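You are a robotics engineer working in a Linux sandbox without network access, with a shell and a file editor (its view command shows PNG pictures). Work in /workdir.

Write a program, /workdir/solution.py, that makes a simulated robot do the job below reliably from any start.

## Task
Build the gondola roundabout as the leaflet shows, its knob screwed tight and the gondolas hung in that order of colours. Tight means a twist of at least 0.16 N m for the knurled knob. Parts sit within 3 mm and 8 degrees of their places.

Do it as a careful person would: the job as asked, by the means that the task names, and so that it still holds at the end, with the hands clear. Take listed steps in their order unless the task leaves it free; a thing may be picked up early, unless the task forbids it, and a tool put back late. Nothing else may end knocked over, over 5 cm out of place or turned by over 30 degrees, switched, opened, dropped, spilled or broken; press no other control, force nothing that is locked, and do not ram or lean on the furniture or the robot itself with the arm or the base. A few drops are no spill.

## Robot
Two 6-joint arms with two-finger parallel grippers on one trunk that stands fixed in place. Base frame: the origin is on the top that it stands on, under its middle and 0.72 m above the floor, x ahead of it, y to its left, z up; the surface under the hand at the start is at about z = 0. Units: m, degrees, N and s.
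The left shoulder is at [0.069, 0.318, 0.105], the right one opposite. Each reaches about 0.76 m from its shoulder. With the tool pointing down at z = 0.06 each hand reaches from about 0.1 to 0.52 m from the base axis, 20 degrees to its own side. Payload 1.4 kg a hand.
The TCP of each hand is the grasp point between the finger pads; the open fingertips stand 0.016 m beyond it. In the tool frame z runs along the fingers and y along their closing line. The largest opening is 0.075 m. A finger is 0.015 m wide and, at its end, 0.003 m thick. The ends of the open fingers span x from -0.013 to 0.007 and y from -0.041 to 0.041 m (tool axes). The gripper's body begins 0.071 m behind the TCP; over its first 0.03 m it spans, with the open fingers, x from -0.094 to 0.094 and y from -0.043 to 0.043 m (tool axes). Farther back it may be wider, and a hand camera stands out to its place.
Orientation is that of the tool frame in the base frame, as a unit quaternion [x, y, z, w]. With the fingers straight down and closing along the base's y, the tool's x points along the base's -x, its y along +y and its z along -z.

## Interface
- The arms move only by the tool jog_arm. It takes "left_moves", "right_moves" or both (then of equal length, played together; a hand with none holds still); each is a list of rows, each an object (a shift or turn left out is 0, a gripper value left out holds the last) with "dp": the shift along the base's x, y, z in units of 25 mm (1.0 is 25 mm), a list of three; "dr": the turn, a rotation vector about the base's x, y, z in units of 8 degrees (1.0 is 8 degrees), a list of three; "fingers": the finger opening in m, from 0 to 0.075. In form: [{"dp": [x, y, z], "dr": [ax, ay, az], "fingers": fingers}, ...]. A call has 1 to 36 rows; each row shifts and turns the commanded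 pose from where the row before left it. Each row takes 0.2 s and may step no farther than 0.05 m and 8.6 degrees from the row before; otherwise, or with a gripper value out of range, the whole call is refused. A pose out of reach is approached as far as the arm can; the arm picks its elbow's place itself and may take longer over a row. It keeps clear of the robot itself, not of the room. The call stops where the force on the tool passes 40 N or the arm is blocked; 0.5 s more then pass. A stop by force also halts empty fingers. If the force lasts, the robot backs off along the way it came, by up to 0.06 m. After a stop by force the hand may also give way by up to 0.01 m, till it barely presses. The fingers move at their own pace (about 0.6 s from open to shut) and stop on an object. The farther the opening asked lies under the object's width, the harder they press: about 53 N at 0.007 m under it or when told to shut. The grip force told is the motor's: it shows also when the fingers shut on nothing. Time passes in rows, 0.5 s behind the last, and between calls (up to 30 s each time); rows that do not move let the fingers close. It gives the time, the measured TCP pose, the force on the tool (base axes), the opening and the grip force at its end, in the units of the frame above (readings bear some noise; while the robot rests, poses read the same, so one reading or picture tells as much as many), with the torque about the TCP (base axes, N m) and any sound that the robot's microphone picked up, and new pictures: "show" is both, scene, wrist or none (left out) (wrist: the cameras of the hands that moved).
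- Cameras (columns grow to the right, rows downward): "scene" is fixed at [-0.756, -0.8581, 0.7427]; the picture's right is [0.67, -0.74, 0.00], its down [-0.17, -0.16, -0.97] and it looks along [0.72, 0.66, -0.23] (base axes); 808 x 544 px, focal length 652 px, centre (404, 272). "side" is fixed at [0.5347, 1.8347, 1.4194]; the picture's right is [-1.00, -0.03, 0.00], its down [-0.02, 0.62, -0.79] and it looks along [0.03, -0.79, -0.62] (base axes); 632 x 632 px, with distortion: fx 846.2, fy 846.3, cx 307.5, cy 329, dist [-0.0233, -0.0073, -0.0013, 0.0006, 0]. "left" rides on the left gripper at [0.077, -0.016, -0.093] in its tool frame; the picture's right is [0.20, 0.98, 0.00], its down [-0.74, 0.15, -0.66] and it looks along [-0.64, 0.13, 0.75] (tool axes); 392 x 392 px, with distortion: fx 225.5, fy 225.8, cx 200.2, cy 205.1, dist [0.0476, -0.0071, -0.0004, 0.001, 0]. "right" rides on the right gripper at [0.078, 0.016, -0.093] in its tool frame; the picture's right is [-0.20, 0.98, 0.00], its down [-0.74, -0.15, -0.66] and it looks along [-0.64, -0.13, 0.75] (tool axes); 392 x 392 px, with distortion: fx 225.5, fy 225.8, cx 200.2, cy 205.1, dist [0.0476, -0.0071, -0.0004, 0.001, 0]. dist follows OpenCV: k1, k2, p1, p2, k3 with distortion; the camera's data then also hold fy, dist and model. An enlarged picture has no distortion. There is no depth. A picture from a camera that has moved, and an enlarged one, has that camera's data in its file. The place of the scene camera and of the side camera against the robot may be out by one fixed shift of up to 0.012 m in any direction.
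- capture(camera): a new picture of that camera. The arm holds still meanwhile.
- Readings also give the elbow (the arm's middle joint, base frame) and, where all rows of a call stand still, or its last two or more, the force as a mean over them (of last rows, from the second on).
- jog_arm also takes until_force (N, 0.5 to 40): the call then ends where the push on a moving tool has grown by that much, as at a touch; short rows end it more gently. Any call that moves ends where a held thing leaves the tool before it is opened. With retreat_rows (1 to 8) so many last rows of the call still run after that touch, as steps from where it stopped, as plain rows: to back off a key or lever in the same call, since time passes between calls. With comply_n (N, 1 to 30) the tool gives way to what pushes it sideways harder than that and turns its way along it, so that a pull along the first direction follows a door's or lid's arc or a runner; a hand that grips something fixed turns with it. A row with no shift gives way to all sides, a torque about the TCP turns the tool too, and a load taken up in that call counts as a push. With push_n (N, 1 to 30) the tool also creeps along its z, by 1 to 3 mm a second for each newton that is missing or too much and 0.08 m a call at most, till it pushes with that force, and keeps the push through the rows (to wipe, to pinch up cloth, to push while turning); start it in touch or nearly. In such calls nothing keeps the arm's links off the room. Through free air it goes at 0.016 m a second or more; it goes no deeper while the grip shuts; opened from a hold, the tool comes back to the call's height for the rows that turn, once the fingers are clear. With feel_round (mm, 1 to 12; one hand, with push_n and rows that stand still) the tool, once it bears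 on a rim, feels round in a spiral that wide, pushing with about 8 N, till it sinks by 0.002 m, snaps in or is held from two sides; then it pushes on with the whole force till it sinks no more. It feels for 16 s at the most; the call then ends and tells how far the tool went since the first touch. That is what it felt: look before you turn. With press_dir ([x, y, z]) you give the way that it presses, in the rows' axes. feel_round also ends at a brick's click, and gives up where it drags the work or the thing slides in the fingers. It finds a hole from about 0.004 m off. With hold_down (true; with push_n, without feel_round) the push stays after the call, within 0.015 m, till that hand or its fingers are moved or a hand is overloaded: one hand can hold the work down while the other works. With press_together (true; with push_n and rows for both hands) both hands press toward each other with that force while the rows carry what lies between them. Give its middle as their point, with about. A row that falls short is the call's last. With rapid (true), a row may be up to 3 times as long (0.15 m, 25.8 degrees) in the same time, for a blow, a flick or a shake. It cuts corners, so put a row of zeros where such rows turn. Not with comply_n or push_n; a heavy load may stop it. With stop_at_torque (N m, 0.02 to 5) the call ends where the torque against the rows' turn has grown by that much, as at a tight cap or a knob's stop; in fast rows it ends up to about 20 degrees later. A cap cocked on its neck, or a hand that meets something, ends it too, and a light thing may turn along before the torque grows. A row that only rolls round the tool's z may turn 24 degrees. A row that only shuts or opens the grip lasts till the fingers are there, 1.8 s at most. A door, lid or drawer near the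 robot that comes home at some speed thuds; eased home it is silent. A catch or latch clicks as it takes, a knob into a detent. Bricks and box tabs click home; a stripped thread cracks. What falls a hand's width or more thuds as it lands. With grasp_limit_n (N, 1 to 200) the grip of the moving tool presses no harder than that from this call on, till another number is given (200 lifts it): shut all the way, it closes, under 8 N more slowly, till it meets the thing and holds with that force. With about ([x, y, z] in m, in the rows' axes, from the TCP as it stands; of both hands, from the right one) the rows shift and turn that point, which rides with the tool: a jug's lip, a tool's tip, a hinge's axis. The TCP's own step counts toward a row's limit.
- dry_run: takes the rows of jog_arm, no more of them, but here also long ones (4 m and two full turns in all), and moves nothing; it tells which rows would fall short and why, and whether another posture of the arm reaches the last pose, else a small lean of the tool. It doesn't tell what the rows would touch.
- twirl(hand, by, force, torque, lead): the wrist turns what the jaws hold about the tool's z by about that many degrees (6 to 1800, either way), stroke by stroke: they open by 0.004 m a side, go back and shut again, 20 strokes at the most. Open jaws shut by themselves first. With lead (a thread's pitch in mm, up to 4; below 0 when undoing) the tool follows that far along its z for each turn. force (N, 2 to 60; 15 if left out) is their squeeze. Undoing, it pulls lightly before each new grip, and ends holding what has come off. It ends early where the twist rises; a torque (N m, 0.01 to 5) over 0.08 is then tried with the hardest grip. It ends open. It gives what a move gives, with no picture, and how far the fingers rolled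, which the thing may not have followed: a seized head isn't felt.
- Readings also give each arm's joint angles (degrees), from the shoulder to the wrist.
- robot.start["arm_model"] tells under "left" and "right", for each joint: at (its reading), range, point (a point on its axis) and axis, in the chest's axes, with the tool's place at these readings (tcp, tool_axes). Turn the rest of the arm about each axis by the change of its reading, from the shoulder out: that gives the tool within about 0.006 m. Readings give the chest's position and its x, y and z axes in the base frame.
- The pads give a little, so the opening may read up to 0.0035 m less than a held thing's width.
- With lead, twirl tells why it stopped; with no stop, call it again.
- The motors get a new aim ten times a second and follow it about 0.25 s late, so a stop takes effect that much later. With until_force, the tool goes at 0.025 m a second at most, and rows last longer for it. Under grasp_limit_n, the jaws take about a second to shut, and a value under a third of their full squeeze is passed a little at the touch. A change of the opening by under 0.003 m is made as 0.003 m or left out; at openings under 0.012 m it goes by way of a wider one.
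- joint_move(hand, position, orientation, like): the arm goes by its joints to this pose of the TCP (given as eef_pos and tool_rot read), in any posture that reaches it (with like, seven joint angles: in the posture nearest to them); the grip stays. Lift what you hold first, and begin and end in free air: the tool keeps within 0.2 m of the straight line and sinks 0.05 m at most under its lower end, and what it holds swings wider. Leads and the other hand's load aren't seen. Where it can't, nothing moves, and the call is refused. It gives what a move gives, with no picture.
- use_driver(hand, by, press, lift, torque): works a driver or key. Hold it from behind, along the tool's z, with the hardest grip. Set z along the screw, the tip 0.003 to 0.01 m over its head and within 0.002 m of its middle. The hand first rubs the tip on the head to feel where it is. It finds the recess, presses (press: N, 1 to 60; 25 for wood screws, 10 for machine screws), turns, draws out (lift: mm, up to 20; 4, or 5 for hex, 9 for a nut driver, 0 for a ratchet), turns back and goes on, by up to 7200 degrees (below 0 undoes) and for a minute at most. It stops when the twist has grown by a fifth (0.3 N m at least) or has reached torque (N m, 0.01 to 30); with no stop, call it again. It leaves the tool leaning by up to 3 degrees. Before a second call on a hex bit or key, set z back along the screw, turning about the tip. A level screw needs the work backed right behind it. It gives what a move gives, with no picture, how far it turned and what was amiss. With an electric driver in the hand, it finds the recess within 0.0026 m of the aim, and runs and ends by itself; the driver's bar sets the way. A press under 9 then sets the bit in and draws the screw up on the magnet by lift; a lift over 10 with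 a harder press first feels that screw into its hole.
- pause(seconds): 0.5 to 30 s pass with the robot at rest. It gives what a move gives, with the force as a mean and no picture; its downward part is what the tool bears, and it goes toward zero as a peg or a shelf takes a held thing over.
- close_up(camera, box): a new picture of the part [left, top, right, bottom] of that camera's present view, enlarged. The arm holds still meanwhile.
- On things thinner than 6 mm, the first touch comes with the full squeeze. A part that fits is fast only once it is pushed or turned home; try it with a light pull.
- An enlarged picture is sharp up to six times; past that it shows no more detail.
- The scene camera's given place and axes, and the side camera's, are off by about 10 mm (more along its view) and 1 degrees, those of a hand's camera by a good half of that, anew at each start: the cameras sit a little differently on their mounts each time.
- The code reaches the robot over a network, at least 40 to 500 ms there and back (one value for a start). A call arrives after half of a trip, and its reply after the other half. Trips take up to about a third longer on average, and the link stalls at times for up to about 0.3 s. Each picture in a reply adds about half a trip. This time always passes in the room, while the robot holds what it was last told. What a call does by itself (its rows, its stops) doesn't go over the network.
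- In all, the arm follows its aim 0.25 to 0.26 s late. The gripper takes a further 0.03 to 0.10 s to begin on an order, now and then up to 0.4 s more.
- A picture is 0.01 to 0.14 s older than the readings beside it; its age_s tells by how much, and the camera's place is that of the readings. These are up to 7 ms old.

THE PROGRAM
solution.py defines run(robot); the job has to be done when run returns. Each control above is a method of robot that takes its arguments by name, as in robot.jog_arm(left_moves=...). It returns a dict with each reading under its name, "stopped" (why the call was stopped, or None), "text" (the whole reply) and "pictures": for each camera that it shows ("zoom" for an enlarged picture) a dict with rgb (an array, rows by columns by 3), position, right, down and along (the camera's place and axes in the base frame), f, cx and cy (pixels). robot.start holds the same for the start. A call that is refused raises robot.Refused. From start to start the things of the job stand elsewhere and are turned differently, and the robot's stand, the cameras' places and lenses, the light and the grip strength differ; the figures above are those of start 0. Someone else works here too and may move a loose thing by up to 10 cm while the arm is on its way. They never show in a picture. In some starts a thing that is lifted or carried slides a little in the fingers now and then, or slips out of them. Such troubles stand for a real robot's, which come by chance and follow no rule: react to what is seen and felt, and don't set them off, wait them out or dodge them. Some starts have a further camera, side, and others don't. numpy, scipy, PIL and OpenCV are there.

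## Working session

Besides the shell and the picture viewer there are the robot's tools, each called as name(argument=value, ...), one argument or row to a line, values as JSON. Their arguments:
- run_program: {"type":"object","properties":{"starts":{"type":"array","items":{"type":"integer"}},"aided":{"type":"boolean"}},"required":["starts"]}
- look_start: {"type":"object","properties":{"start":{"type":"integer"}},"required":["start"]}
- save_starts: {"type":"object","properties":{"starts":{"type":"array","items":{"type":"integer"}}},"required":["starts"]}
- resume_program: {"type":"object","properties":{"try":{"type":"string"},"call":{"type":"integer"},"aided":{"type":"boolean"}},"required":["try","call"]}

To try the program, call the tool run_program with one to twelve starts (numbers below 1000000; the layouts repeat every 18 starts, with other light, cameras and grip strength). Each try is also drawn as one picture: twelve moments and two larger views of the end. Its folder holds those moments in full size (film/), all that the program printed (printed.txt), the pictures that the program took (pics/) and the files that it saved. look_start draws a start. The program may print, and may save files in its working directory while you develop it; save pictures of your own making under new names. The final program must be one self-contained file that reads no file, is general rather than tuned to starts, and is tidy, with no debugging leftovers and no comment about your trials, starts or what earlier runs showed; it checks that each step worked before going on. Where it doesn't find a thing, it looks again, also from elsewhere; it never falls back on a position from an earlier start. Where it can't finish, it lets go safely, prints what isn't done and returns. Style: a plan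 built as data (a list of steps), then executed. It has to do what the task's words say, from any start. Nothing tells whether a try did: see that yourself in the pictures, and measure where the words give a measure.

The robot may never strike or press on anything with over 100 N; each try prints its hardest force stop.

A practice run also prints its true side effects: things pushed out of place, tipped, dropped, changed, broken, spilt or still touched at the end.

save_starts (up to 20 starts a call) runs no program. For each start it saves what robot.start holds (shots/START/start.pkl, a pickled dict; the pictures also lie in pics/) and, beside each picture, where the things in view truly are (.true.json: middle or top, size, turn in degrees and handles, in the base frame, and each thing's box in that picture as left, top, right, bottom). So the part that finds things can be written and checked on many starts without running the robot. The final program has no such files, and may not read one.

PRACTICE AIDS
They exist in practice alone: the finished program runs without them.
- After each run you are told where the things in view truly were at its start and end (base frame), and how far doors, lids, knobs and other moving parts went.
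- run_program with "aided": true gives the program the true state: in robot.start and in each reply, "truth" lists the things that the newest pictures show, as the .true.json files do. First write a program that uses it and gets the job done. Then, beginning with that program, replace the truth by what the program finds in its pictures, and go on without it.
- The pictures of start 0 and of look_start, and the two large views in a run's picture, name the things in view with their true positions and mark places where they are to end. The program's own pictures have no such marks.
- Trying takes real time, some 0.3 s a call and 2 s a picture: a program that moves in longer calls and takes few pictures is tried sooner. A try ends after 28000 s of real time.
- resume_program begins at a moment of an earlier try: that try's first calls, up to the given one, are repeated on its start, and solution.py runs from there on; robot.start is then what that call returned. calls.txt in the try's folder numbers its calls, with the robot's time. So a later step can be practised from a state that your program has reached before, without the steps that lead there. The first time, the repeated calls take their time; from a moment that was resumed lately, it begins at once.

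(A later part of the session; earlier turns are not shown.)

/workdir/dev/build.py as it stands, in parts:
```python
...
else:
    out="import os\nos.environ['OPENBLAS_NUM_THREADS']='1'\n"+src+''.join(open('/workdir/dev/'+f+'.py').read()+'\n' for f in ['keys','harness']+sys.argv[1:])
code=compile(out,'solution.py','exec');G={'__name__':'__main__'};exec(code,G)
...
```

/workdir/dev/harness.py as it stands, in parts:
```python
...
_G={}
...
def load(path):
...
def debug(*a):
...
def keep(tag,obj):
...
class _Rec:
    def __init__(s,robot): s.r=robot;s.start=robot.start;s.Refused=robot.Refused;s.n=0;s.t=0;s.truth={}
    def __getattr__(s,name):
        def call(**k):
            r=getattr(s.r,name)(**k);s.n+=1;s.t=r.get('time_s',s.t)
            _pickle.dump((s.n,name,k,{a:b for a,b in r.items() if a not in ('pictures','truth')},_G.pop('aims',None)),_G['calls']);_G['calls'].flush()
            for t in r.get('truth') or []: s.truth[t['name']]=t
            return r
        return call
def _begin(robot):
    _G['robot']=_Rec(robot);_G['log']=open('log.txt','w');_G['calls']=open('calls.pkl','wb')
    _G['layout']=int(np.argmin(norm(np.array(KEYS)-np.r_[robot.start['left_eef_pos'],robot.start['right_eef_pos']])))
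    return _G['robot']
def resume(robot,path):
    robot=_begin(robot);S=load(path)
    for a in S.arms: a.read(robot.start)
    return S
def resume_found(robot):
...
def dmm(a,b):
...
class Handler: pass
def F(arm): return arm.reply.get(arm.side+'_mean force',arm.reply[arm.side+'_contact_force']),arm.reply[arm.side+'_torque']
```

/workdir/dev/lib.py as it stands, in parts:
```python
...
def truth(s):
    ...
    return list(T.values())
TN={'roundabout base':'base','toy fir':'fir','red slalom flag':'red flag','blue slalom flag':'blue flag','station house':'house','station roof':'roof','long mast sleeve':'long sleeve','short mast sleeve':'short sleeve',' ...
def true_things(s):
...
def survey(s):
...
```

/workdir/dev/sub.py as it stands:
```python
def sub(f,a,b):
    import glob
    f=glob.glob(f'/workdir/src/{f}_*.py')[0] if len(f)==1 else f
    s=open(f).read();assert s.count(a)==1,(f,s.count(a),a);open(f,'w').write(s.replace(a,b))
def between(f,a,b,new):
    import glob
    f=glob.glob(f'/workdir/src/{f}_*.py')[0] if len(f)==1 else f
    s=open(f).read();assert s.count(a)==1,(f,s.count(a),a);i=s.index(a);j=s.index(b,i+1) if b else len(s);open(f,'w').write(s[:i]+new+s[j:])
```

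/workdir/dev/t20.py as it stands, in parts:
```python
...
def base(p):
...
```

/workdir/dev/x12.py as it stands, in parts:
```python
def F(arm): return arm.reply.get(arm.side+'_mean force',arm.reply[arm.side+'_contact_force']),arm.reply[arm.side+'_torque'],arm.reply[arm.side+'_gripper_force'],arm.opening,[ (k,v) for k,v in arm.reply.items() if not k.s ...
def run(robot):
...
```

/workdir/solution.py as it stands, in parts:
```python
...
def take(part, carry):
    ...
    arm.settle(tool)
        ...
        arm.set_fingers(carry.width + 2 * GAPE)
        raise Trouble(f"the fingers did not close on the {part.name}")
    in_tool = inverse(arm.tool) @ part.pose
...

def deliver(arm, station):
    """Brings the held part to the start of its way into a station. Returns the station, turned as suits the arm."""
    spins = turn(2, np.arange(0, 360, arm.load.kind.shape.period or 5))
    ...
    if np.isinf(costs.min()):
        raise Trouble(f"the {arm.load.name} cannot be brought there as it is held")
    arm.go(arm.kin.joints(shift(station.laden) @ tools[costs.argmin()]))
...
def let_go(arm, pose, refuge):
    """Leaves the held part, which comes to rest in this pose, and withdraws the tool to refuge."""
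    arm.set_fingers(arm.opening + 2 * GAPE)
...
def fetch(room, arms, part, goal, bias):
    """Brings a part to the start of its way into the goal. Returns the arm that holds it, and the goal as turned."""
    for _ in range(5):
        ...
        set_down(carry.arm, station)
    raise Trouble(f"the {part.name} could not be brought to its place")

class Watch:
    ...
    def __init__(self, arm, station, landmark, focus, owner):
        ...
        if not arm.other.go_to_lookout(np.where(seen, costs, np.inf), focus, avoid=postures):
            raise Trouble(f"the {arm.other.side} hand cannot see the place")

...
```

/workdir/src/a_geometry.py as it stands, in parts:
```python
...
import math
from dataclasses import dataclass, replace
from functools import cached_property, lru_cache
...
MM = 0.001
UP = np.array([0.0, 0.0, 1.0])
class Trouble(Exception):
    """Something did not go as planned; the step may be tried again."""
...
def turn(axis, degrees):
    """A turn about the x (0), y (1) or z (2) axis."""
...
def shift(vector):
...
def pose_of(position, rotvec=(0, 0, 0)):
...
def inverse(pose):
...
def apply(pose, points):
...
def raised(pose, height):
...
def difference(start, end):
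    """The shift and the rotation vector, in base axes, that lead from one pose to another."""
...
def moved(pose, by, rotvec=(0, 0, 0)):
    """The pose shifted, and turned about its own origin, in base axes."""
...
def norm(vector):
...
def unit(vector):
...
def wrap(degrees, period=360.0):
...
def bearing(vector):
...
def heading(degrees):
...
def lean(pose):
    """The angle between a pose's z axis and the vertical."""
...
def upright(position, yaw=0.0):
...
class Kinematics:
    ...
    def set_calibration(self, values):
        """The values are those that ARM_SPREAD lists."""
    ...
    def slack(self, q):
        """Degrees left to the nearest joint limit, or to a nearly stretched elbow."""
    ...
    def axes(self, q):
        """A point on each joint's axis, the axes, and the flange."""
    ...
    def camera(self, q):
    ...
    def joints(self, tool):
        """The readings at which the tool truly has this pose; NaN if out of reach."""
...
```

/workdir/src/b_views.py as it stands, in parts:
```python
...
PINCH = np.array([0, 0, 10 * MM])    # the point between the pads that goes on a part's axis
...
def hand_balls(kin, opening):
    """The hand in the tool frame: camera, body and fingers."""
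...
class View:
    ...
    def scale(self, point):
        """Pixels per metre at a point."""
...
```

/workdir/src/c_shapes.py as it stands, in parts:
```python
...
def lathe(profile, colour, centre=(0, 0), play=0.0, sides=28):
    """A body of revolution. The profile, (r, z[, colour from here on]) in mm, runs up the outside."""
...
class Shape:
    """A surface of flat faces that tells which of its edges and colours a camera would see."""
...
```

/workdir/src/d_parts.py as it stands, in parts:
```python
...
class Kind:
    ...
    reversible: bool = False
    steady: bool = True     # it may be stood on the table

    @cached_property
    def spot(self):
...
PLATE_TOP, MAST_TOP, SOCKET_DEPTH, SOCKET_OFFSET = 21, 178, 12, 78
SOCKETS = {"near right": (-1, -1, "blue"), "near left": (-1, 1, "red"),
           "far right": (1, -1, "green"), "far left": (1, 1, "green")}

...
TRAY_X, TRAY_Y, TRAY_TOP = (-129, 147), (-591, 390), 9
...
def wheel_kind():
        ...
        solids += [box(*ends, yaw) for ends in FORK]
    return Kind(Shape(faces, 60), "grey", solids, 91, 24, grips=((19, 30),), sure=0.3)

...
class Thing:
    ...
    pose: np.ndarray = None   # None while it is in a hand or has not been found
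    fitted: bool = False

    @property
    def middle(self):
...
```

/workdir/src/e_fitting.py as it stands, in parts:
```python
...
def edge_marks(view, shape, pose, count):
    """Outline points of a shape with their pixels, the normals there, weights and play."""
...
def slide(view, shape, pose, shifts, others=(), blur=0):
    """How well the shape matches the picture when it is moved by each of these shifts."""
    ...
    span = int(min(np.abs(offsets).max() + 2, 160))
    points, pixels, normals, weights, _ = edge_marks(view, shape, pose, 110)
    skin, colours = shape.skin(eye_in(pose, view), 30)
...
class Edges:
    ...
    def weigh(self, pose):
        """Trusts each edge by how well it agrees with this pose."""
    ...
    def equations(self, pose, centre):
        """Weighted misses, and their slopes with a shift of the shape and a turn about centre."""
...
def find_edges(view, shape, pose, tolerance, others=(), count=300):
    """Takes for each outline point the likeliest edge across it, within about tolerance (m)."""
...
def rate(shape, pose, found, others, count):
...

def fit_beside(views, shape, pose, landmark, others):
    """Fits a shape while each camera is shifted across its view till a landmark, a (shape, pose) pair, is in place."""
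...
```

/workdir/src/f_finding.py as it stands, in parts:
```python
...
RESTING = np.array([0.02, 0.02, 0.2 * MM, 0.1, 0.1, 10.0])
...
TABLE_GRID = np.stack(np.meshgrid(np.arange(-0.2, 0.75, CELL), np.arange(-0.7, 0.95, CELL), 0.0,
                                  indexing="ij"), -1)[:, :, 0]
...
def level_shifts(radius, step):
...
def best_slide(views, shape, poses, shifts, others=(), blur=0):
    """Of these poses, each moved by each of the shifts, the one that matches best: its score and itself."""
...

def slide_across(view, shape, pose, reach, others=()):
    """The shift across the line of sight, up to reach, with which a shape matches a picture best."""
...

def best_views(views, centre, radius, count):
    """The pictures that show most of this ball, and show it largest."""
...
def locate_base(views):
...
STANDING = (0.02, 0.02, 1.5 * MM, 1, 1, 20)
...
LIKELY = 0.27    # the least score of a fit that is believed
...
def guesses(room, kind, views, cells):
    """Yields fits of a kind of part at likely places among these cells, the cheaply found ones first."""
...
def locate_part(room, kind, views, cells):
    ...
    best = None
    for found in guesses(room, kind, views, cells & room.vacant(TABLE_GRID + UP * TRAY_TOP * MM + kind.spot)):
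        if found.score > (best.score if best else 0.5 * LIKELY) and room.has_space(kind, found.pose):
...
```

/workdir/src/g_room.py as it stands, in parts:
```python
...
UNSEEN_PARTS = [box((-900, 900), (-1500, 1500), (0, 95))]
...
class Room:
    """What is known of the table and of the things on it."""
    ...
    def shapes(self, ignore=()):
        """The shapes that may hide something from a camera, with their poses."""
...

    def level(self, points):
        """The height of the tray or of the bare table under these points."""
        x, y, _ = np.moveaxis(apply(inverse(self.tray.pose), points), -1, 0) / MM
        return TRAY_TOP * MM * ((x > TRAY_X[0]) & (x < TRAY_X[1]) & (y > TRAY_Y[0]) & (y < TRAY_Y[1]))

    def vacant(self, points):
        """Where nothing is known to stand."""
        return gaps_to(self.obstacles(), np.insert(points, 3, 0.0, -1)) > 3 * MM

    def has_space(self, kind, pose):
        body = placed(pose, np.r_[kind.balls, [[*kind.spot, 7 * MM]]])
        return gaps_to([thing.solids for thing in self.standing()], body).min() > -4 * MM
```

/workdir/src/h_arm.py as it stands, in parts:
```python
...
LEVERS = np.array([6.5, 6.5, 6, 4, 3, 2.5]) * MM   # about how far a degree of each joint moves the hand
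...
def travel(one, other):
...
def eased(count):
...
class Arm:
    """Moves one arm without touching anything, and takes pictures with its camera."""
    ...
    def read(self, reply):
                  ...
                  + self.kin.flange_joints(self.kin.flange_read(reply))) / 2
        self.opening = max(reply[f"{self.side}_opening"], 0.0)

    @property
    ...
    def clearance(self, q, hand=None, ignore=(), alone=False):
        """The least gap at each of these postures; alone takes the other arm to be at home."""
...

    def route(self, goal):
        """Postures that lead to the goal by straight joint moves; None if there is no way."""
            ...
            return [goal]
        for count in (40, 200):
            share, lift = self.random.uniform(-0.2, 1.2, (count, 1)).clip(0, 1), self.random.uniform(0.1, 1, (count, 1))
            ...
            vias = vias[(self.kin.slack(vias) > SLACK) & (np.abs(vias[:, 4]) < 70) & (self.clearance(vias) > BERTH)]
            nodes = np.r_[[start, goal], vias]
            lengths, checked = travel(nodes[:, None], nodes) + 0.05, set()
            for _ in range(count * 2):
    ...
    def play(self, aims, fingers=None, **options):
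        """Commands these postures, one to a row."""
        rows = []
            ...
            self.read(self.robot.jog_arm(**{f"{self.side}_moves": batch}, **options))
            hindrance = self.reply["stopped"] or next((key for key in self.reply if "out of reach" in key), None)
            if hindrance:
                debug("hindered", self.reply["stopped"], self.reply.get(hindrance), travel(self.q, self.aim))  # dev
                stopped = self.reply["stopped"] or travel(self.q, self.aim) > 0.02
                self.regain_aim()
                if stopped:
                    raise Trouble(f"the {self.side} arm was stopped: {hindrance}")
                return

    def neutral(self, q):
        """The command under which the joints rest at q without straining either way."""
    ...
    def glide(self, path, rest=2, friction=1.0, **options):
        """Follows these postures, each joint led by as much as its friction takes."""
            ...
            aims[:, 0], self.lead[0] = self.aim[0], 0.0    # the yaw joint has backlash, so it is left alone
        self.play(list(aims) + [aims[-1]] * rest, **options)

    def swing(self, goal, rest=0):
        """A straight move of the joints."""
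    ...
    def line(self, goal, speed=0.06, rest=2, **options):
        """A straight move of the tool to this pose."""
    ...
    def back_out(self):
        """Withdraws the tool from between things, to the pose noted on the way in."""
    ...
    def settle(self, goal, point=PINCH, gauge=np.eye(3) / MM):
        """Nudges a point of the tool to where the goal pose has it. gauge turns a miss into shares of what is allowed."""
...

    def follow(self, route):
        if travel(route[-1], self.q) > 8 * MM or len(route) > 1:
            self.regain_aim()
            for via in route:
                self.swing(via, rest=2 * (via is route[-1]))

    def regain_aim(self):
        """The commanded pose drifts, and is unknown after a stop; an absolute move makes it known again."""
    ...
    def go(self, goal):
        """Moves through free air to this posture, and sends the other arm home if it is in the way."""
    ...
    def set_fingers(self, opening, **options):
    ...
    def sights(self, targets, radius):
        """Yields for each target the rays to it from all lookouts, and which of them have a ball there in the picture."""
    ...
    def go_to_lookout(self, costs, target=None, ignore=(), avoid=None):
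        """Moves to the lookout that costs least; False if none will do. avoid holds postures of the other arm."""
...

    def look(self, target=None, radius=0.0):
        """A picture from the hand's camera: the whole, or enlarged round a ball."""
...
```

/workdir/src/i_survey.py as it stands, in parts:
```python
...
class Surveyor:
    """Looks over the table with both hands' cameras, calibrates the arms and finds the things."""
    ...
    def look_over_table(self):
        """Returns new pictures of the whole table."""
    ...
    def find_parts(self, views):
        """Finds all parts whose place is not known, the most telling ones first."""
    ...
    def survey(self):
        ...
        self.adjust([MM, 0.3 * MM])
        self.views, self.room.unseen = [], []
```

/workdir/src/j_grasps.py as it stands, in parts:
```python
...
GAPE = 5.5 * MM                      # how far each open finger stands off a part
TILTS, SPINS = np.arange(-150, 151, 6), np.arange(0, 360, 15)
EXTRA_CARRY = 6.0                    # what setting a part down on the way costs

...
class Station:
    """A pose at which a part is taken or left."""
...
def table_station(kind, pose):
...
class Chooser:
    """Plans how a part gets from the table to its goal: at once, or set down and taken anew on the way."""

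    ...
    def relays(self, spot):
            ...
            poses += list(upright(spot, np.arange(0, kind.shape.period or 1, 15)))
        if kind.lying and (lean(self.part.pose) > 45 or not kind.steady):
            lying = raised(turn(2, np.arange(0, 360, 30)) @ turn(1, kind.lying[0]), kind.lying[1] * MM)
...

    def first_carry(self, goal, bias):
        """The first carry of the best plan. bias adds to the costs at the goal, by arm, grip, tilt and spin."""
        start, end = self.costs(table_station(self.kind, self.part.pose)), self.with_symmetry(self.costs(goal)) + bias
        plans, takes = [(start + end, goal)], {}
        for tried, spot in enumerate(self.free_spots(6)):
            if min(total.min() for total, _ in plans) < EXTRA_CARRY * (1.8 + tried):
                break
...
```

```bash
cd /workdir && cp -r src /tmp/src_before_steps && python - <<'EOF'
import sys;sys.path.insert(0,'dev')
from sub import *
between('e','def fit_beside(',None,'''def fit_together(views, shapes, poses, spreads, others, tolerance):
    """Fits several shapes at once, while each camera may shift across its view. Returns a Fit for each."""
    poses, counts = list(poses), [260 if shape.reach < 0.06 else 800 for shape in shapes]
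    stiffness = 1 / np.r_[np.ravel(spreads), [MM] * 2 * len(views)] ** 2
    change, first = np.zeros(len(stiffness)), 6 * len(shapes)

    def rest(number):
        return [pair for k, pair in enumerate(zip(shapes, poses)) if k != number] + others

    for width in np.geomspace(tolerance, 0.15 * MM, 6):
        found = [[find_edges(view, shape, poses[k], width, rest(k), counts[k]) for view in views]
                 for k, shape in enumerate(shapes)]
        for _ in range(2):
            matrix, pull = np.diag(stiffness), stiffness * change
            for (k, shape), (v, view) in itertools.product(enumerate(shapes), enumerate(views)):
                own, misses = found[k][v].weigh(poses[k]).equations(poses[k], apply(poses[k], shape.middle))
                slopes = np.c_[own, -own[:, :3] @ view.pose[:3, :2]]
                used = np.r_[6 * k + np.arange(6), first + 2 * v + np.arange(2)]
                matrix[np.ix_(used, used)] += slopes.T @ slopes
                pull[used] += slopes.T @ misses
            step = -np.linalg.solve(matrix, pull)
            change += step
            poses = [moved(pose @ shift(shape.middle), *own) @ shift(-shape.middle)
                     for shape, pose, own in zip(shapes, poses, step[:first].reshape(-1, 2, 3))]
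            for view, across in zip(views, step[first:].reshape(-1, 2)):
                view.pose = moved(view.pose, view.pose[:3, :2] @ across)
    return [rate(shape, poses[k], found[k], rest(k), counts[k]) for k, shape in enumerate(shapes)]


''')
sub('d','''    fitted: bool = False

''','''    on: "Thing" = None        # what carries it, once it is fitted

''')
sub('d','''    steady: bool = True     # it may be stood on the table
''','''    steady: bool = True     # it may be stood on the table
    wobbles: bool = False   # fitted, it may still tip and spin
''')
sub('d','grips=((19, 30),), sure=0.3)','grips=((19, 30),), sure=0.3, wobbles=True)')
between('g','    def level(self, points):','    def vacant','''    def level(self, points):
        """The height of the base's plate, the tray or the bare table under these points."""
        x, y, _ = np.moveaxis(apply(inverse(self.tray.pose), points), -1, 0) / MM
        on_tray = (x > TRAY_X[0]) & (x < TRAY_X[1]) & (y > TRAY_Y[0]) & (y < TRAY_Y[1])
        on_plate = np.abs(apply(inverse(self.base.pose), points)[..., :2]).max(-1) < self.base.kind.radius * MM
        return (TRAY_TOP * on_tray + PLATE_TOP * on_plate) * MM

    def move(self, thing, pose):
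        """Notes a thing's new pose; what it carries goes along."""
        for rider in self.parts:
            if rider.on is thing:
                self.move(rider, pose @ inverse(thing.pose) @ rider.pose)
        thing.pose = pose

''')
sub('f','''    for found in guesses(room, kind, views, cells & room.vacant(TABLE_GRID + UP * TRAY_TOP * MM + kind.spot)):''',
'''    spots = TABLE_GRID + np.multiply.outer(room.level(TABLE_GRID).clip(TRAY_TOP * MM), UP) + kind.spot
    for found in guesses(room, kind, views, cells & room.vacant(spots)):''')
between('f','def slide_across(','def best_views','''def slide_across(view, shape, poses, reach, others=()):
    """Which of these poses, and which shift across the line of sight up to reach, match a picture best."""
    shifts = level_shifts(reach, reach / 16) @ view.pose[:3, :3].T
    blur = int(np.clip(0.8 * MM * view.scale(apply(poses[0], shape.middle)), 1, 4))
    scores = np.array([slide(view, shape, pose, shifts, others, blur) for pose in poses]) * (1 - 0.15 * norm(shifts) / reach)
    return scores.max(1), shifts[scores.argmax(1)]


''')
sub('f','''    """Which of these poses, and which shift across the line of sight up to reach, match a picture best."""''','''    """For each pose, the best match with a picture when it is shifted across the line of sight, and that shift."""''')
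sub('e','edge_marks(view, shape, pose, 110)','edge_marks(view, shape, pose, 110 + 200 * (shape.reach * view.scale(middle) > 220))')
# arm
sub('h','''    def route(self, goal):''','''    def escape(self, q):
        """Postures that lead step by step from this one into the open."""
        chain = [q]
        for _ in range(6):
            tries = chain[-1] + unit(self.random.normal(0, 1, (60, 6))) * 0.014 / LEVERS
            chain.append(tries[np.minimum(self.clearance(tries), 8 * MM * self.kin.slack(tries)).argmax()])
        return chain[1:]

    def route(self, goal):''')
sub('h','''            nodes = np.r_[[start, goal], vias]
''','''            nodes = np.array([start, goal, *vias, *(self.escape(start) + self.escape(goal) if count > 40 else [])])
''')
sub('h','for count in (40, 200):','for count in (40, 60, 200):')
between('h','    def follow(','    def regain_aim','''    def follow(self, route):
        self.regain_aim()
        for via in route:
            self.swing(via, rest=2 * (via is route[-1]))

''')
sub('h','''                stopped = self.reply["stopped"] or travel(self.q, self.aim) > 0.02
                self.regain_aim()
                if stopped:
                    raise Trouble(f"the {self.side} arm was stopped: {hindrance}")
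                return
''','''                stopped = self.reply["stopped"] or travel(self.q, self.aim) > 0.02
                self.regain_aim()
                if stopped and "stop_at_torque" not in options:
                    raise Trouble(f"the {self.side} arm was stopped: {hindrance}")
                return False
        return True
''')
sub('h','"""Commands these postures, one to a row."""','"""Commands these postures, one to a row. Tells whether all rows were played."""')
sub('h','        self.play(list(aims) + [aims[-1]] * rest, **options)','        return self.play(list(aims) + [aims[-1]] * rest, **options)')
sub('h','''    def look(self, target=None''','''    def face(self, targets, radius, dislike, **options):
        """Moves to a lookout that shows balls at all targets and has a free sight of the first. dislike rates the rays to it."""
        rays, seen = zip(*self.sights(targets, radius))
        return self.go_to_lookout(np.where(np.all(seen, 0), dislike(rays[0]), np.inf), targets[0], **options)

    def look(self, target=None''')
# grasps
sub('j','''        if kind.lying and (lean(self.part.pose) > 45 or not kind.steady):''','''        if kind.lying and (self.part.pose is None or lean(self.part.pose) > 45 or not kind.steady):''')
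sub('j','''    def first_carry(self, goal, bias):
        """The first carry of the best plan. bias adds to the costs at the goal, by arm, grip, tilt and spin."""
        start, end = self.costs(table_station(self.kind, self.part.pose)), self.with_symmetry(self.costs(goal)) + bias
''','''    def final_costs(self, goal):
        """The costs at the goal, where only a part's first grip will do and the nearer arm is the steadier one."""
        costs, reaches = self.costs(goal), np.array([norm(goal.pose[:3, 3] - arm.kin.foot) for arm in self.arms])
        costs[:, 1:] = np.inf
        return costs + 40 * (reaches - reaches.min())[:, None, None, None]

    def first_carry(self, goal):
        """The first carry of the best plan."""
        start, end = self.costs(table_station(self.kind, self.part.pose)), self.with_symmetry(self.final_costs(goal))
''')
sub('j','EXTRA_CARRY = 6.0','EXTRA_CARRY = 4.0')
sub('j','EXTRA_CARRY * (1.8 + tried)','EXTRA_CARRY * (2.2 + 1.5 * tried)')
# survey
sub('i','''        self.views, self.room.unseen = [], []
''','''        self.views, self.room.unseen = [], []

    def take_stock(self):
        """Looks over the table anew, and finds again whatever is no longer where it was."""
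        room = self.room
        self.views, room.unseen = [], UNSEEN_PARTS
        views = self.look_over_table()
        for thing in [room.base] + [part for part in room.parts if part.pose is not None and not part.on]:
            shape = thing.kind.shape
            found = fit(best_views(views, thing.middle, 0.5 * shape.reach, 5), shape, thing.pose,
                        RESTING if thing is room.base else STANDING, room.shapes([thing]), tolerance=3 * MM, count=150)
            debug("stock", thing.name, found.score, dmm(thing.pose, found.pose))  # dev
            if thing is room.base:
                room.move(thing, found.pose if found.score > LIKELY else locate_base(views))
            else:
                thing.pose = found.pose if found.score > thing.kind.sure else None
        self.find_parts(views)
        self.views, room.unseen = [], []
''')
EOF
cat > src/k_handling.py <<'EOF'
# ---------------------------------------------------------------- taking, carrying and leaving a part

FULL_GRIP = 200
WOBBLES = np.array([pose_of((0, 0, 0), tip) @ turn(2, spin) for spin in np.arange(-12, 13, 3)
                    for tip in [(0, 0, 0), *(3 * heading(np.arange(0, 360, 60)))]])


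def wobbled(shape, pose):
    return pose @ shift(shape.middle) @ WOBBLES @ shift(-shape.middle)


def sight(arm, thing, pose=None):
    """Makes sure that a thing is about where it should be. Returns its pose as this arm sees it."""
    shape, others, pose = thing.kind.shape, arm.room.shapes([thing]), thing.pose if pose is None else pose
    loose, middle = thing.kind.wobbles and thing.on, apply(pose, shape.middle)
    view, poses = arm.look(middle, shape.reach + 0.015), wobbled(shape, pose) if loose else [pose]
    scores, shifts = slide_across(view, shape, poses, 12 * MM, others)
    off, ray = shifts[scores.argmax()], unit(middle - view.pose[:3, 3])
    off -= ray * np.dot(off * ray, (1, 1, 5)) / np.dot(ray * ray, (1, 1, 5))    # rather aside than higher or lower
    spread = (MM, MM, 0.4 * MM) + ((2, 2, 4) if thing.on else (0.5, 0.5, 4))
    found = fit([view], shape, shift(off) @ poses[scores.argmax()], spread, others, tolerance=1.5 * MM, count=400)
    debug("sight", thing.name, found.score, found.edges, found.colour, found.shown, dmm(pose, found.pose))  # dev
    keep("sight " + thing.name, (view, pose, found.pose))  # dev
    if found.score < LIKELY:
        raise Trouble(f"the {thing.name} is not where it should be")
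    return found.pose


def take(part, carry):
    arm, station = carry.arm, table_station(part.kind, part.pose)
    arm.set_fingers(carry.width + 2 * GAPE)
    arm.go(arm.kin.joints(shift(station.empty) @ part.pose @ carry.tool_in_part))
    part.pose, arm.refuge = sight(arm, part), arm.tool
    tool = part.pose @ carry.tool_in_part
    arm.line(tool, 0.04)
    debug("down", dmm(tool, arm.tool))  # dev
    arm.settle(tool)
    arm.set_fingers(0.0, grasp_limit_n=FULL_GRIP)
    debug("gripped", arm.opening, carry.width, arm.reply[arm.side + "_gripper_force"], dmm(tool, arm.tool))  # dev
    if not 0.6 * carry.width < arm.opening < carry.width + 4 * MM:
        arm.set_fingers(carry.width + 2 * GAPE)
        raise Trouble(f"the fingers did not close on the {part.name}")
    in_tool = inverse(arm.tool) @ part.pose
    in_tool[1, 3] -= apply(in_tool @ carry.tool_in_part, PINCH)[1]    # the fingers centre it
    arm.load, arm.load_in_tool, part.pose = part, in_tool, None
    arm.refuge = shift(station.laden) @ arm.tool
    arm.back_out()


def deliver(arm, station):
    """Brings the held part to the start of its way into a station. Returns the station, turned as suits the arm."""
    spins = turn(2, np.arange(0, 360, arm.load.kind.shape.period or 5))
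    tools = station.pose @ spins @ inverse(arm.load_in_tool)
    costs = strain(arm, tools, station.way, hand_balls(arm.kin, arm.opening + 2 * GAPE), [])
    if np.isinf(costs.min()):
        raise Trouble(f"the {arm.load.name} cannot be brought there as it is held")
    arm.go(arm.kin.joints(shift(station.laden) @ tools[costs.argmin()]))
    arm.refuge = shift(station.laden) @ tools[costs.argmin()]
    return replace(station, pose=station.pose @ spins[costs.argmin()])


def let_go(arm, pose, refuge):
    """Leaves the held part, which comes to rest in this pose, and withdraws the tool to refuge."""
    arm.set_fingers(arm.opening + 2 * GAPE)
    arm.load.pose, arm.load, arm.refuge = pose, None, refuge
    arm.back_out()


def set_down(arm, station):
    tool = station.pose @ inverse(arm.load_in_tool)
    arm.line(raised(tool, -2 * MM), 0.03)
    debug("set down", dmm(tool, arm.tool), arm.reply[arm.side + "_contact_force"])  # dev
    let_go(arm, moved(station.pose, difference(tool, arm.tool)[0] * (1, 1, 0)), shift(station.empty) @ arm.tool)


def put_away(arm):
    """Sets down whatever the arm holds, on any free spot."""
    chooser = Chooser(arm.room, [arm], arm.load)
    for station in (relay for spot in chooser.free_spots(10) for relay in chooser.relays(spot)):
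        with suppress(Trouble):
            if arm.load:
                set_down(arm, deliver(arm, station))
    if arm.load:
        raise Trouble(f"the {arm.load.name} could not be set down")


def fetch(arms, part, goal):
    """Brings a part to the start of its way into the goal. Returns the arm that holds it, and the goal as turned."""
    for _ in range(5):
        carry = Chooser(arms[0].room, arms, part).first_carry(goal)
        take(part, carry)
        station = deliver(carry.arm, carry.to)
        if carry.to is goal:
            return carry.arm, station
        set_down(carry.arm, station)
    raise Trouble(f"the {part.name} could not be brought to its place")


@dataclass
class Landmark:
    """What a held part is lined up with."""
    shape: Shape
    pose: np.ndarray
    owner: Thing
    focus: tuple = (0, 0, 0.012)    # the middle and the radius of what the cameras are to show
    radius: float = 0.045


class Watch:
    """Both hands' cameras on a landmark, beside which one hand holds a part."""

    def __init__(self, arm, station, landmark):
        self.arm, self.part, self.mark = arm, arm.load, landmark
        self.attitude = inverse(landmark.pose) @ station.pose
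        self.attitude[:3, 3], self.quality = 0, np.inf
        focus = apply(landmark.pose, landmark.focus)
        own = unit((focus - arm.kin.camera(arm.q)[:3, 3]) * (1, 1, 0))

        def dislike(rays):
            return (4 * np.abs(norm(rays) - 0.2) + 2 * (unit(rays * (1, 1, 0)) @ own + 0.25) ** 2
                    + 3 * (unit(rays)[:, 2] + 0.2) ** 2 + arm.random.uniform(0, 0.2, len(rays)))

        postures = arm.kin.joints(shift(station.way) @ station.pose @ inverse(arm.load_in_tool))
        if not arm.other.face([focus], landmark.radius, dislike, ignore=[landmark.owner], avoid=postures):
            raise Trouble(f"the {arm.other.side} hand cannot see the place")

    def fit(self, views, afresh):
        """The fits of the part and of the landmark, and the pictures with their cameras shifted to suit them."""
        arm, mark, shape = self.arm, self.mark, self.part.kind.shape
        views, others = [copy.copy(view) for view in views], arm.room.shapes([mark.owner])
        pose, mark_pose, loose = arm.tool @ arm.load_in_tool, mark.pose, mark.owner.kind.wobbles
        if afresh:
            poses = wobbled(mark.shape, mark.pose) if loose else [mark.pose]
            scores, shifts = zip(*(slide_across(view, mark.shape, poses, 9 * MM, [(shape, pose), *others]) for view in views))
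            best = np.sum(scores, 0).argmax()
            for view, off in zip(views, shifts):
                view.pose = moved(view.pose, -off[best])
            slips = level_shifts(10 * MM, 0.6 * MM) @ arm.tool[:3, [0, 2, 1]].T
            swings = moved(arm.tool, -shifts[-1][best]) @ shift(PINCH) @ turn(1, np.arange(-20, 21, 4)) @ shift(-PINCH)
            mark_pose = poses[best]
            pose = best_slide(views, shape, swings @ arm.load_in_tool, slips, [(mark.shape, mark_pose), *others], blur=3)[1]
        spreads = [[4 * MM] * 3 + [6] * 3, [1e-6] * 3 + [2 if loose else 1e-3] * 3]
        return *fit_together(views, (shape, mark.shape), (pose, mark_pose), spreads, others, (1 + loose) * MM), views

    def measure(self, point=(0, 0, 0)):
        """Where a point of the held part is in the landmark's frame. Each arm's model is shifted to agree."""
        arm, mark = self.arm, self.mark
        views = [looker.look(apply(mark.pose, mark.focus), mark.radius) for looker in (arm.other, arm)]
        fits = [self.fit(views, afresh=False)]
        if fits[0][0].score * fits[0][1].score < 0.8 * self.quality:
            fits.append(self.fit(views, afresh=True))
        keep("measure " + self.part.name, (views, arm.tool, arm.load_in_tool, mark, max(fits, key=lambda some: some[0].score * some[1].score)))  # dev
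        found, beside, views = max(fits, key=lambda some: some[0].score * some[1].score)
        debug("measure", [(round(float(a.score), 2), round(float(b.score), 2)) for a, b, _ in fits], dmm(arm.tool @ arm.load_in_tool, found.pose), [((v.pose - v.kin.camera(v.q))[:3, 3] / MM).round(1).tolist() for v in views], difference(mark.pose, beside.pose)[1].round(1))  # dev
        if min(found.score, beside.score) < 0.75 * LIKELY:
            raise Trouble(f"the {self.part.name} and its place are not both to be seen")
        self.quality = found.score * beside.score
        for view in views:
            view.kin.stand = moved(view.kin.stand, (view.pose - view.kin.camera(view.q))[:3, 3])
        arm.room.move(mark.owner, beside.pose @ inverse(mark.pose) @ mark.owner.pose)
        arm.load_in_tool, mark.pose = inverse(arm.tool) @ found.pose, beside.pose
        return apply(inverse(mark.pose) @ found.pose, point)

    def tool_for(self, foot):
        """The tool's pose when the part stands straight with its foot here in the landmark's frame."""
        return self.mark.pose @ shift(foot) @ self.attitude @ inverse(self.arm.load_in_tool)

    def line_up(self, foot, allowed, point=np.zeros(3)):
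        """Brings the part's foot there, till a point of it is off by less than allowed along the landmark's axes."""
        arm = self.arm
        for _ in range(8):
            miss = self.measure(point) - foot - point
            goal = self.tool_for(foot)
            skew = norm(difference(arm.tool, goal)[1])
            debug("  miss", miss / MM, skew)  # dev
            if norm(miss / allowed) < 1 and skew < 3:
                return
            if norm(miss) > 3 * MM or skew > 2:
                arm.line(goal, 0.025)
            arm.settle(goal, apply(arm.load_in_tool, point), 1.6 * (self.mark.pose[:3, :3] / allowed).T)
        raise Trouble(f"the {self.part.name} could not be lined up")


def inspect(arms, part):
    """Makes sure, from one side after another if need be, that a fitted part sits in its place."""
    seat, eyes = inverse(part.on.pose) @ part.pose, []
    targets = np.r_[[part.middle], apply(part.on.pose, heading(np.arange(0, 360, 90)) * 0.07)]

    def dislike(rays):
        return (4 * np.abs(norm(rays) - 0.24) + 2 * (unit(rays)[:, 2] + 0.35) ** 2
                + sum(np.maximum(unit(rays) @ eye, 0) ** 4 for eye in eyes))

    for arm in arms * 2:
        with suppress(Trouble):
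            if arm.face(targets, 0.035, dislike, ignore=[part, arm.room.base]):
                eyes.append(unit(part.middle - arm.kin.camera(arm.q)[:3, 3]))
                expected = sight(arm, part.on) @ seat
                middle = shift(part.kind.shape.middle)
                by, rotvec = difference(expected @ middle, sight(arm, part, expected) @ middle)
                debug("inspect", part.name, norm(np.cross(by, eyes[-1])) / MM, norm(rotvec))  # dev
                if norm(np.cross(by, eyes[-1])) < 3 * MM and norm(rotvec) < 8:
                    return
    part.pose = part.on = None
    raise Trouble(f"the {part.name} is not in its place")


EOF
cat > src/l_steps.py <<'EOF'
# ---------------------------------------------------------------- the kinds of step (their lengths in mm)

def free_stretch(arm, tools):
    """The postures for these tool poses, as far as the arm can follow them and still open its fingers."""
    q = arm.kin.joints(tools)
    q = q[np.cumprod((arm.kin.slack(q) > 1.5) & (np.abs(q[:, 4]) < 78), dtype=bool)]
    return q[np.cumprod(arm.clearance(q, hand_balls(arm.kin, arm.opening + 6 * MM), [arm.load]) > 1.5 * MM, dtype=bool)]


@dataclass
class Step:
    name: str   # of the part

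    def do(self, room, arms):
        part = room.things[self.name]
        carrier, seat = self.place(room)
        if part.pose is not None and not part.on:
            arms = [self.fit(room, arms, part).other]
        part.on, part.pose = carrier, carrier.pose @ seat    # if it was not found, it may have slipped into its place
        inspect([arms[0], arms[0].other], part)


class Insertion(Step):
    """A part that goes straight down into its place."""

    def fit(self, room, arms, part):
        mark, seat = self.landmark(room), room.base.pose @ self.place(room)[1]
        depth = mark.pose[2, 3] - seat[2, 3]
        lowest = raised(seat, max(depth - 36 * MM, 0))
        above = UP * (min(depth, 36 * MM) + 18 * MM)
        arm, goal = fetch(arms, part, Station(lowest, above, above))
        for attempt in range(3):
            watch = Watch(arm, goal, mark)
            watch.line_up(UP * 4.5 * MM, np.array([0.8, 0.8, 3.5]) * MM)
            if self.enter(arm, watch):
                break
            arm.line(arm.refuge)
        else:
            raise Trouble(f"the {part.name} does not go in")
        foot = apply(inverse(mark.pose) @ arm.tool, arm.load_in_tool[:3, 3])[2]
        way = free_stretch(arm, watch.tool_for(np.outer(np.linspace(foot, -depth - 1.5 * MM, 60), UP)))
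        if len(way):
            arm.line(arm.kin.tool(way[-1]), 0.03)
        debug("low", dmm(seat, arm.tool @ arm.load_in_tool), *F(arm))  # dev
        self.secure(arm, seat)
        let_go(arm, seat, watch.tool_for(UP * 18 * MM))
        return arm

    @staticmethod
    def enter(arm, watch):
        """Lowers the part a little, and tells whether it has gone in."""
        foot = apply(inverse(watch.mark.pose) @ arm.tool, arm.load_in_tool[:3, 3])
        for beyond in (6 * MM, 9 * MM):
            arm.line(raised(arm.tool, -foot[2] - beyond), 0.015)
            foot = watch.measure()
            debug("entered", foot / MM, *F(arm))  # dev
            if foot[2] < -2.2 * MM:
                return norm(foot[:2]) < 4 * MM
        return False

    def secure(self, arm, seat):
        """What is left to do before the part is let go."""


@dataclass
class Plug(Insertion):
    socket: str

    def place(self, room):
        x, y, _ = SOCKETS[self.socket]
        return room.base, shift(np.array([x * SOCKET_OFFSET, y * SOCKET_OFFSET, PLATE_TOP - SOCKET_DEPTH]) * MM)

    def landmark(self, room):
        shape = Shape(lathe([(12.95, 0.2), (5.3, 0.2, "white"), (4.35, -0.8)], SOCKETS[self.socket][2]))
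        return Landmark(shape, raised(room.base.pose @ self.place(room)[1], SOCKET_DEPTH * MM), room.base)


@dataclass
class SlideOnMast(Insertion):
    height: float
    yaw: float = 0

    def place(self, room):
        return room.base, upright(UP * self.height * MM, self.yaw)

    def landmark(self, room):
        bare = np.clip(MAST_TOP - self.height, 12, 30)
        shape = Shape(lathe([(4, -bare), (4, -11, "any"), (4, -1), (3, 0), (0, 0)], "steel", sides=16))
        return Landmark(shape, raised(room.base.pose, MAST_TOP * MM), room.base)


PITCH = 1.5 * MM


def screw(arm, axis, degrees, **options):
    """Turns the tool clockwise about the vertical through axis, by as many of these degrees as it can."""
    angles = degrees * eased(int(abs(degrees) / 6) + 2)
    way = free_stretch(arm, raised(shift(axis) @ turn(2, -angles) @ shift(-axis) @ arm.tool, -PITCH * angles / 360))
    return len(way) > 0 and arm.glide(way, **options)


@dataclass
class StartOnThread(SlideOnMast):

    def secure(self, arm, seat):
        screw(arm, seat[:3, 3], 50, stop_at_torque=0.25)


@dataclass
class Tighten(Step):
    height: float
    twist: float

    def do(self, room, arms):
        knob, seat = room.things[self.name], raised(room.base.pose, self.height * MM)
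        knob.on, knob.pose = room.base, seat if knob.pose is None else knob.pose
        chooser = Chooser(room, arms, knob)
        costs = chooser.final_costs(Station(knob.pose, UP * 0.025, UP * 0.025)) + 0.3 * np.abs(TILTS - 42)[:, None]
        number, *grasp = np.unravel_index(costs.argmin(), costs.shape)
        arm, tool_in_knob = arms[number], raised(chooser.tools[tuple(grasp)], 1.5 * MM)
        arm.set_fingers(2 * (knob.kind.radius * MM + GAPE))
        arm.go(arm.kin.joints(raised(knob.pose @ tool_in_knob, 0.025)))
        arm.refuge = arm.tool
        self.wind(arm, knob, tool_in_knob)
        arm.back_out()
        knob.pose = seat
        inspect([arm.other, arm], knob)

    def wind(self, arm, knob, tool_in_knob):
        """Screws the knob down stroke by stroke. The grip is such that the pads slip before the thread suffers."""
        gape, grip, idle = arm.opening, 32, []
        arm.line(sight(arm, knob) @ tool_in_knob, 0.04)
        for _ in range(45):
            swung = wrap(bearing((arm.tool @ inverse(tool_in_knob))[:3, 0]) - bearing(knob.pose[:3, 0]))
            screw(arm, knob.pose[:3, 3], swung - 52)
            arm.regain_aim()
            seen = sight(arm, knob)
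            knob.pose = raised(knob.pose, seen[2, 3] - knob.pose[2, 3])
            arm.settle(shift(seen[:3, 3] - (arm.tool @ inverse(tool_in_knob))[:3, 3]) @ arm.tool, gauge=np.eye(3) / (1.8 * MM))
            arm.set_fingers(0.0, grasp_limit_n=grip)
            try:
                if screw(arm, seen[:3, 3], 100, stop_at_torque=0.22) and arm.torque[2] < np.median(idle or [0.1]) + 0.12:
                    idle.append(arm.torque[2])
                    debug("stroke", (knob.pose[2, 3] - arm.room.base.pose[2, 3]) / MM, *F(arm))  # dev
                    continue
                for _ in range(5):
                    screw(arm, seen[:3, 3], 3, rest=3)
                    debug("wring", *F(arm), np.median(idle or [0.1]), arm.reply[arm.side + "_gripper_force"])  # dev
                    if arm.torque[2] - np.median(idle or [0.1]) > 1.6 * self.twist:
                        return
                grip = min(grip + 4, 44)
            finally:
                arm.set_fingers(gape)
        raise Trouble(f"the {knob.name} does not get tight")


@dataclass
class Hang(Step):
    fork: int   # counted clockwise

    SEAT = np.array([76.3, 0, -52]) * MM
    ROD, HEAD, LIFT, OUT = UP * 49 * MM, UP * 60 * MM, UP * 8 * MM, np.array([MM, 0, 0])

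    def place(self, room):
        return room.things["wheel"], turn(2, -60 * self.fork) @ shift(self.SEAT)

    def fit(self, room, arms, part):
        wheel, lifted = room.things["wheel"], self.SEAT + self.LIFT
        fork = wheel.pose @ turn(2, -60 * self.fork)
        mark = Landmark(wheel.kind.shape, fork, wheel, (0.075, 0, -0.005), 0.068)
        arm, goal = fetch(arms, part, Station(fork @ shift(self.SEAT), fork[:3, :3] @ (36 * self.OUT + self.LIFT), UP * 0.025))
        for attempt in range(3):
            watch = Watch(arm, goal, mark)
            watch.line_up(lifted + 22 * self.OUT, np.array([2.2, 0.8, 2]) * MM, self.ROD)
            arm.line(moved(arm.tool, mark.pose[:3, :3] @ (-10 * self.OUT)), 0.015)
            left = watch.measure(self.ROD) - self.ROD - lifted
            debug("entered", left / MM, *F(arm))  # dev
            if left[0] < 15.5 * MM and abs(left[1]) < 3 * MM:
                break
            arm.line(arm.refuge)
        else:
            raise Trouble(f"the {part.name} does not go into its fork")
        arm.line(watch.tool_for(lifted), 0.015)
        watch.line_up(lifted - UP * MM, np.array([1, 1.5, 2.5]) * MM, self.HEAD)
        arm.line(moved(arm.tool, UP * MM - self.LIFT), 0.015)
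        debug("low", (watch.measure(self.HEAD) - self.HEAD - self.SEAT) / MM, *F(arm))  # dev
        let_go(arm, mark.pose @ shift(self.SEAT), shift(goal.empty) @ arm.tool)
        return arm


# ---------------------------------------------------------------- the job

PLAN = [
    Plug("blue flag", socket="near right"),
    Plug("red flag", socket="near left"),
    Plug("fir 1", socket="far right"),
    Plug("fir 2", socket="far left"),
    SlideOnMast("house", height=21),
    SlideOnMast("roof", height=51),
    SlideOnMast("long sleeve", height=73),
    SlideOnMast("short sleeve", height=109),
    SlideOnMast("ring", height=133),
    SlideOnMast("wheel", height=142, yaw=-90),
    StartOnThread("knob", height=174.5),
    Tighten("knob", height=166, twist=0.16),
    Hang("blue gondola", fork=0),
    Hang("yellow gondola", fork=1),
    Hang("red gondola", fork=2),
    Hang("purple gondola", fork=3),
    Hang("orange gondola", fork=4),
    Hang("green gondola", fork=5),
]
ATTEMPTS = 5


class Builder:

    def __init__(self, robot):
        self.room = Room(dict.fromkeys(step.name for step in PLAN))
        self.arms = [Arm(robot, self.room, side) for side in ("left", "right")]
        self.arms[0].other, self.arms[1].other = self.arms[::-1]
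        self.surveyor = Surveyor(self.room, self.arms)

    def clear_hands(self):
        """Withdraws both hands, sets down what they hold, and sends them home."""
        for arm in self.arms:
            with suppress(Trouble):
                arm.back_out()
            arm.kin.set_calibration(arm.kin.calibration)
        for arm in self.arms:
            if arm.load:
                put_away(arm)
        for arm in self.arms:
            arm.go(arm.home)
            arm.set_fingers(0.0)

    def carry_out(self, step):
        for attempt in range(ATTEMPTS):
            try:
                debug("=====", step, attempt)  # dev
                keep("step", self)  # dev
                if attempt:
                    self.clear_hands()
                    self.surveyor.take_stock()
                for arm in self.arms:
                    arm.kin.set_calibration(arm.kin.calibration)
                step.do(self.room, self.arms)
                return
            except Trouble as trouble:
                debug("TROUBLE", trouble)  # dev
                print(f"{step}: {trouble}")
        raise Trouble(f"{step} failed {ATTEMPTS} times")


def run(robot):
    robot = _begin(robot)  # dev
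    builder, to_do = Builder(robot), list(PLAN)
    try:
        builder.surveyor.survey()
        while to_do:
            builder.carry_out(to_do[0])
            print(f"Done: {to_do.pop(0)}")
    except (Trouble, robot.Refused) as trouble:
        print(f"Giving up: {trouble}", *(f"Not done: {step}" for step in to_do), sep="\n")
    with suppress(Trouble):
        builder.clear_hands()
    keep("end", builder)  # dev
EOF
python - <<'EOF'
import sys;sys.path.insert(0,'/workdir/dev')
from sub import *
sub('h','''        self.opening = max(reply[f"{self.side}_opening"], 0.0)
''','''        self.opening, self.torque = max(reply[f"{self.side}_opening"], 0.0), reply[f"{self.side}_torque"]
''')
sub('h','''            hindrance = self.reply["stopped"]''','''            if self.load and (self.opening < 3 * MM or "left the tool" in str(self.reply["stopped"])):
                debug("lost", self.reply["stopped"], self.opening, self.tool[:3, 3])  # dev
                lost, self.load = self.load, None
                self.regain_aim()
                raise Trouble(f"the {lost.name} slipped out of the {self.side} hand")
            hindrance = self.reply["stopped"]''')
EOF
python dev/build.py
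```

```text
UNDEFINED suppress in put_away
UNDEFINED suppress in inspect
UNDEFINED suppress in clear_hands
UNDEFINED suppress in run
2450 lines
```

```bash
cd /workdir && python - <<'EOF'
import sys;sys.path.insert(0,'/workdir/dev')
from sub import *
sub('a','from dataclasses','from contextlib import suppress\nfrom dataclasses')
sub('k','''    return pose @ shift(shape.middle) @ WOBBLES''','''    return upright(apply(pose, shape.middle), bearing(pose[:3, 0])) @ WOBBLES''')
sub('k','''def let_go(arm, pose, refuge):''','''def let_go(arm, pose, refuge, on=None):''')
sub('k','''    arm.load.pose, arm.load, arm.refuge = pose, None, refuge''','''    arm.load.pose, arm.load.on = pose, on
    arm.load, arm.refuge = None, refuge''')
sub('l','let_go(arm, seat, watch.tool_for(UP * 18 * MM))','let_go(arm, seat, watch.tool_for(UP * 18 * MM), room.base)')
sub('l','shift(goal.empty) @ arm.tool)','shift(goal.empty) @ arm.tool, wheel)')
between('l','def free_stretch','@dataclass','''def free_stretch(arm, tools, part):
    """The postures for these tool poses, as far as the arm can follow them and still open its fingers."""
    q = arm.kin.joints(tools)
    able = (arm.kin.slack(q) > 1.5) & (np.abs(q[:, 4]) < 78)
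    free = arm.clearance(np.nan_to_num(q), hand_balls(arm.kin, arm.opening + 2 * GAPE), [part]) > 1.5 * MM
    return q[np.cumprod(able & free, dtype=bool)]


''')
sub('l','60), UP)))','60), UP)), part)')
between('l','PITCH = 1.5','@dataclass\nclass Tighten','''def spin_of(arm, tool_in_part):
    return bearing((arm.tool @ inverse(tool_in_part))[:3, 0])


def screw(arm, knob, centre, tool_in_knob, degrees, **options):
    """Turns the tool clockwise round the knob, by as many of these degrees as it can. Tells whether nothing stopped it."""
    spins = spin_of(arm, tool_in_knob) - degrees * eased(int(abs(degrees) / 6) + 2)
    way = free_stretch(arm, upright(centre, spins) @ tool_in_knob, knob)
    return len(way) == 0 or arm.glide(way, **options)


@dataclass
class StartOnThread(SlideOnMast):

    def secure(self, arm, seat):
        screw(arm, arm.load, seat[:3, 3] - UP * 3 * MM, inverse(arm.load_in_tool), 50, stop_at_torque=0.25)


''')
between('l','    def wind(','@dataclass\nclass Hang','''    def wind(self, arm, knob, tool_in_knob):
        """Screws the knob down stroke by stroke. The grip is such that the pads slip before the thread suffers."""
        gape, grip, idle = arm.opening, 32, [0.06]
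        middle, centre = spin_of(arm, tool_in_knob), sight(arm, knob)[:3, 3]
        arm.line(upright(centre, middle) @ tool_in_knob, 0.04)
        for _ in range(45):
            screw(arm, knob, centre, tool_in_knob, wrap(spin_of(arm, tool_in_knob) - middle) - 52)
            arm.regain_aim()
            centre = sight(arm, knob)[:3, 3]
            knob.pose = raised(knob.pose, centre[2] - knob.pose[2, 3])
            arm.settle(upright(centre, spin_of(arm, tool_in_knob)) @ tool_in_knob, gauge=np.eye(3) / (2 * MM))
            arm.set_fingers(0.0, grasp_limit_n=grip)
            try:
                free = screw(arm, knob, centre, tool_in_knob, 100, stop_at_torque=0.22)
                debug("stroke", free, (knob.pose[2, 3] - arm.room.base.pose[2, 3]) / MM, spin_of(arm, tool_in_knob) - middle, *F(arm))  # dev
                if free and arm.torque[2] < np.median(idle) + 0.12:
                    idle.append(arm.torque[2])
                    continue
                for _ in range(5):
                    screw(arm, knob, centre, tool_in_knob, 3.5, rest=3)
                    debug("wring", *F(arm), np.median(idle), arm.reply[arm.side + "_gripper_force"])  # dev
                    if arm.torque[2] - np.median(idle) > 1.6 * self.twist:
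                        return
                grip = min(grip + 4, 44)
            finally:
                arm.set_fingers(gape)
        raise Trouble(f"the {knob.name} does not get tight")


''')
sub('/workdir/dev/harness.py',"            for t in r.get('truth') or []: s.truth[t['name']]=t\n","""            for t in r.get('truth') or []:
                key=t['name'];old=s.truth.get(key);c=np.array(t['centre'])
                if key=='toy fir':
                    if not any(norm(c-o)<.004 for o in s.firs): s.firs.append(c);old=dict(centre=[0,0,0]) if len(s.firs)>2 else None
                    else: old=None
                if old and norm(c-old['centre'])>.004 and min(norm(c-np.array(s.last[h+'_eef_pos'])) for h in ('left','right'))>.07: debug('TRUTH moved',key,old['centre'],t['centre'],t.get('yaw'),t.get('tilt'))
                s.truth[key]=t
            if 'left_eef_pos' in r: s.last=r
            for a,b in r.items():
                if b and not a.startswith(('left_','right_','chest','text','time','pict','truth','left joints','right joints')): debug('NOTE',a,b)
""")
sub('/workdir/dev/harness.py',"s.truth={}","s.truth={};s.firs=[];s.last=robot.start")
sub('/workdir/dev/harness.py',"if a not in ('pictures','truth')},","if a not in ('pictures','text')},")
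EOF
cat > dev/x15.py <<'EOF'
def run(robot):
    _G['lay']=13;S=resume_found(robot);_G['robot'].n=94
    b=Builder.__new__(Builder);b.room=S.room;b.arms=S.arms;b.surveyor=S
    for a in b.arms:a.refuge=None
    try:
        for step in PLAN: b.carry_out(step)
        b.clear_hands()
    except Exception: debug(_tb.format_exc())
    keep('end',b)
ATTEMPTS=2
EOF
python dev/build.py x15; df -h /workdir | tail -1; du -sh runs/033_start12; ls -la runs/033_start12/*.pkl | head -5
```

```text
2475 lines
/dev/vda        252G  4.0G   78G   5% /
45M	runs/033_start12
-rw-r--r-- 1 agent agent  482858 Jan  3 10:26 runs/033_start12/k0605_sight_blue_gondola.pkl
-rw-r--r-- 1 agent agent  984684 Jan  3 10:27 runs/033_start12/k0617_measure_blue_gondola.pkl
-rw-r--r-- 1 agent agent  984684 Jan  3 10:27 runs/033_start12/k0624_measure_blue_gondola.pkl
-rw-r--r-- 1 agent agent  984684 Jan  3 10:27 runs/033_start12/k0627_measure_blue_gondola.pkl
-rw-r--r-- 1 agent agent  984684 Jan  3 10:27 runs/033_start12/k0630_measure_blue_gondola.pkl
```

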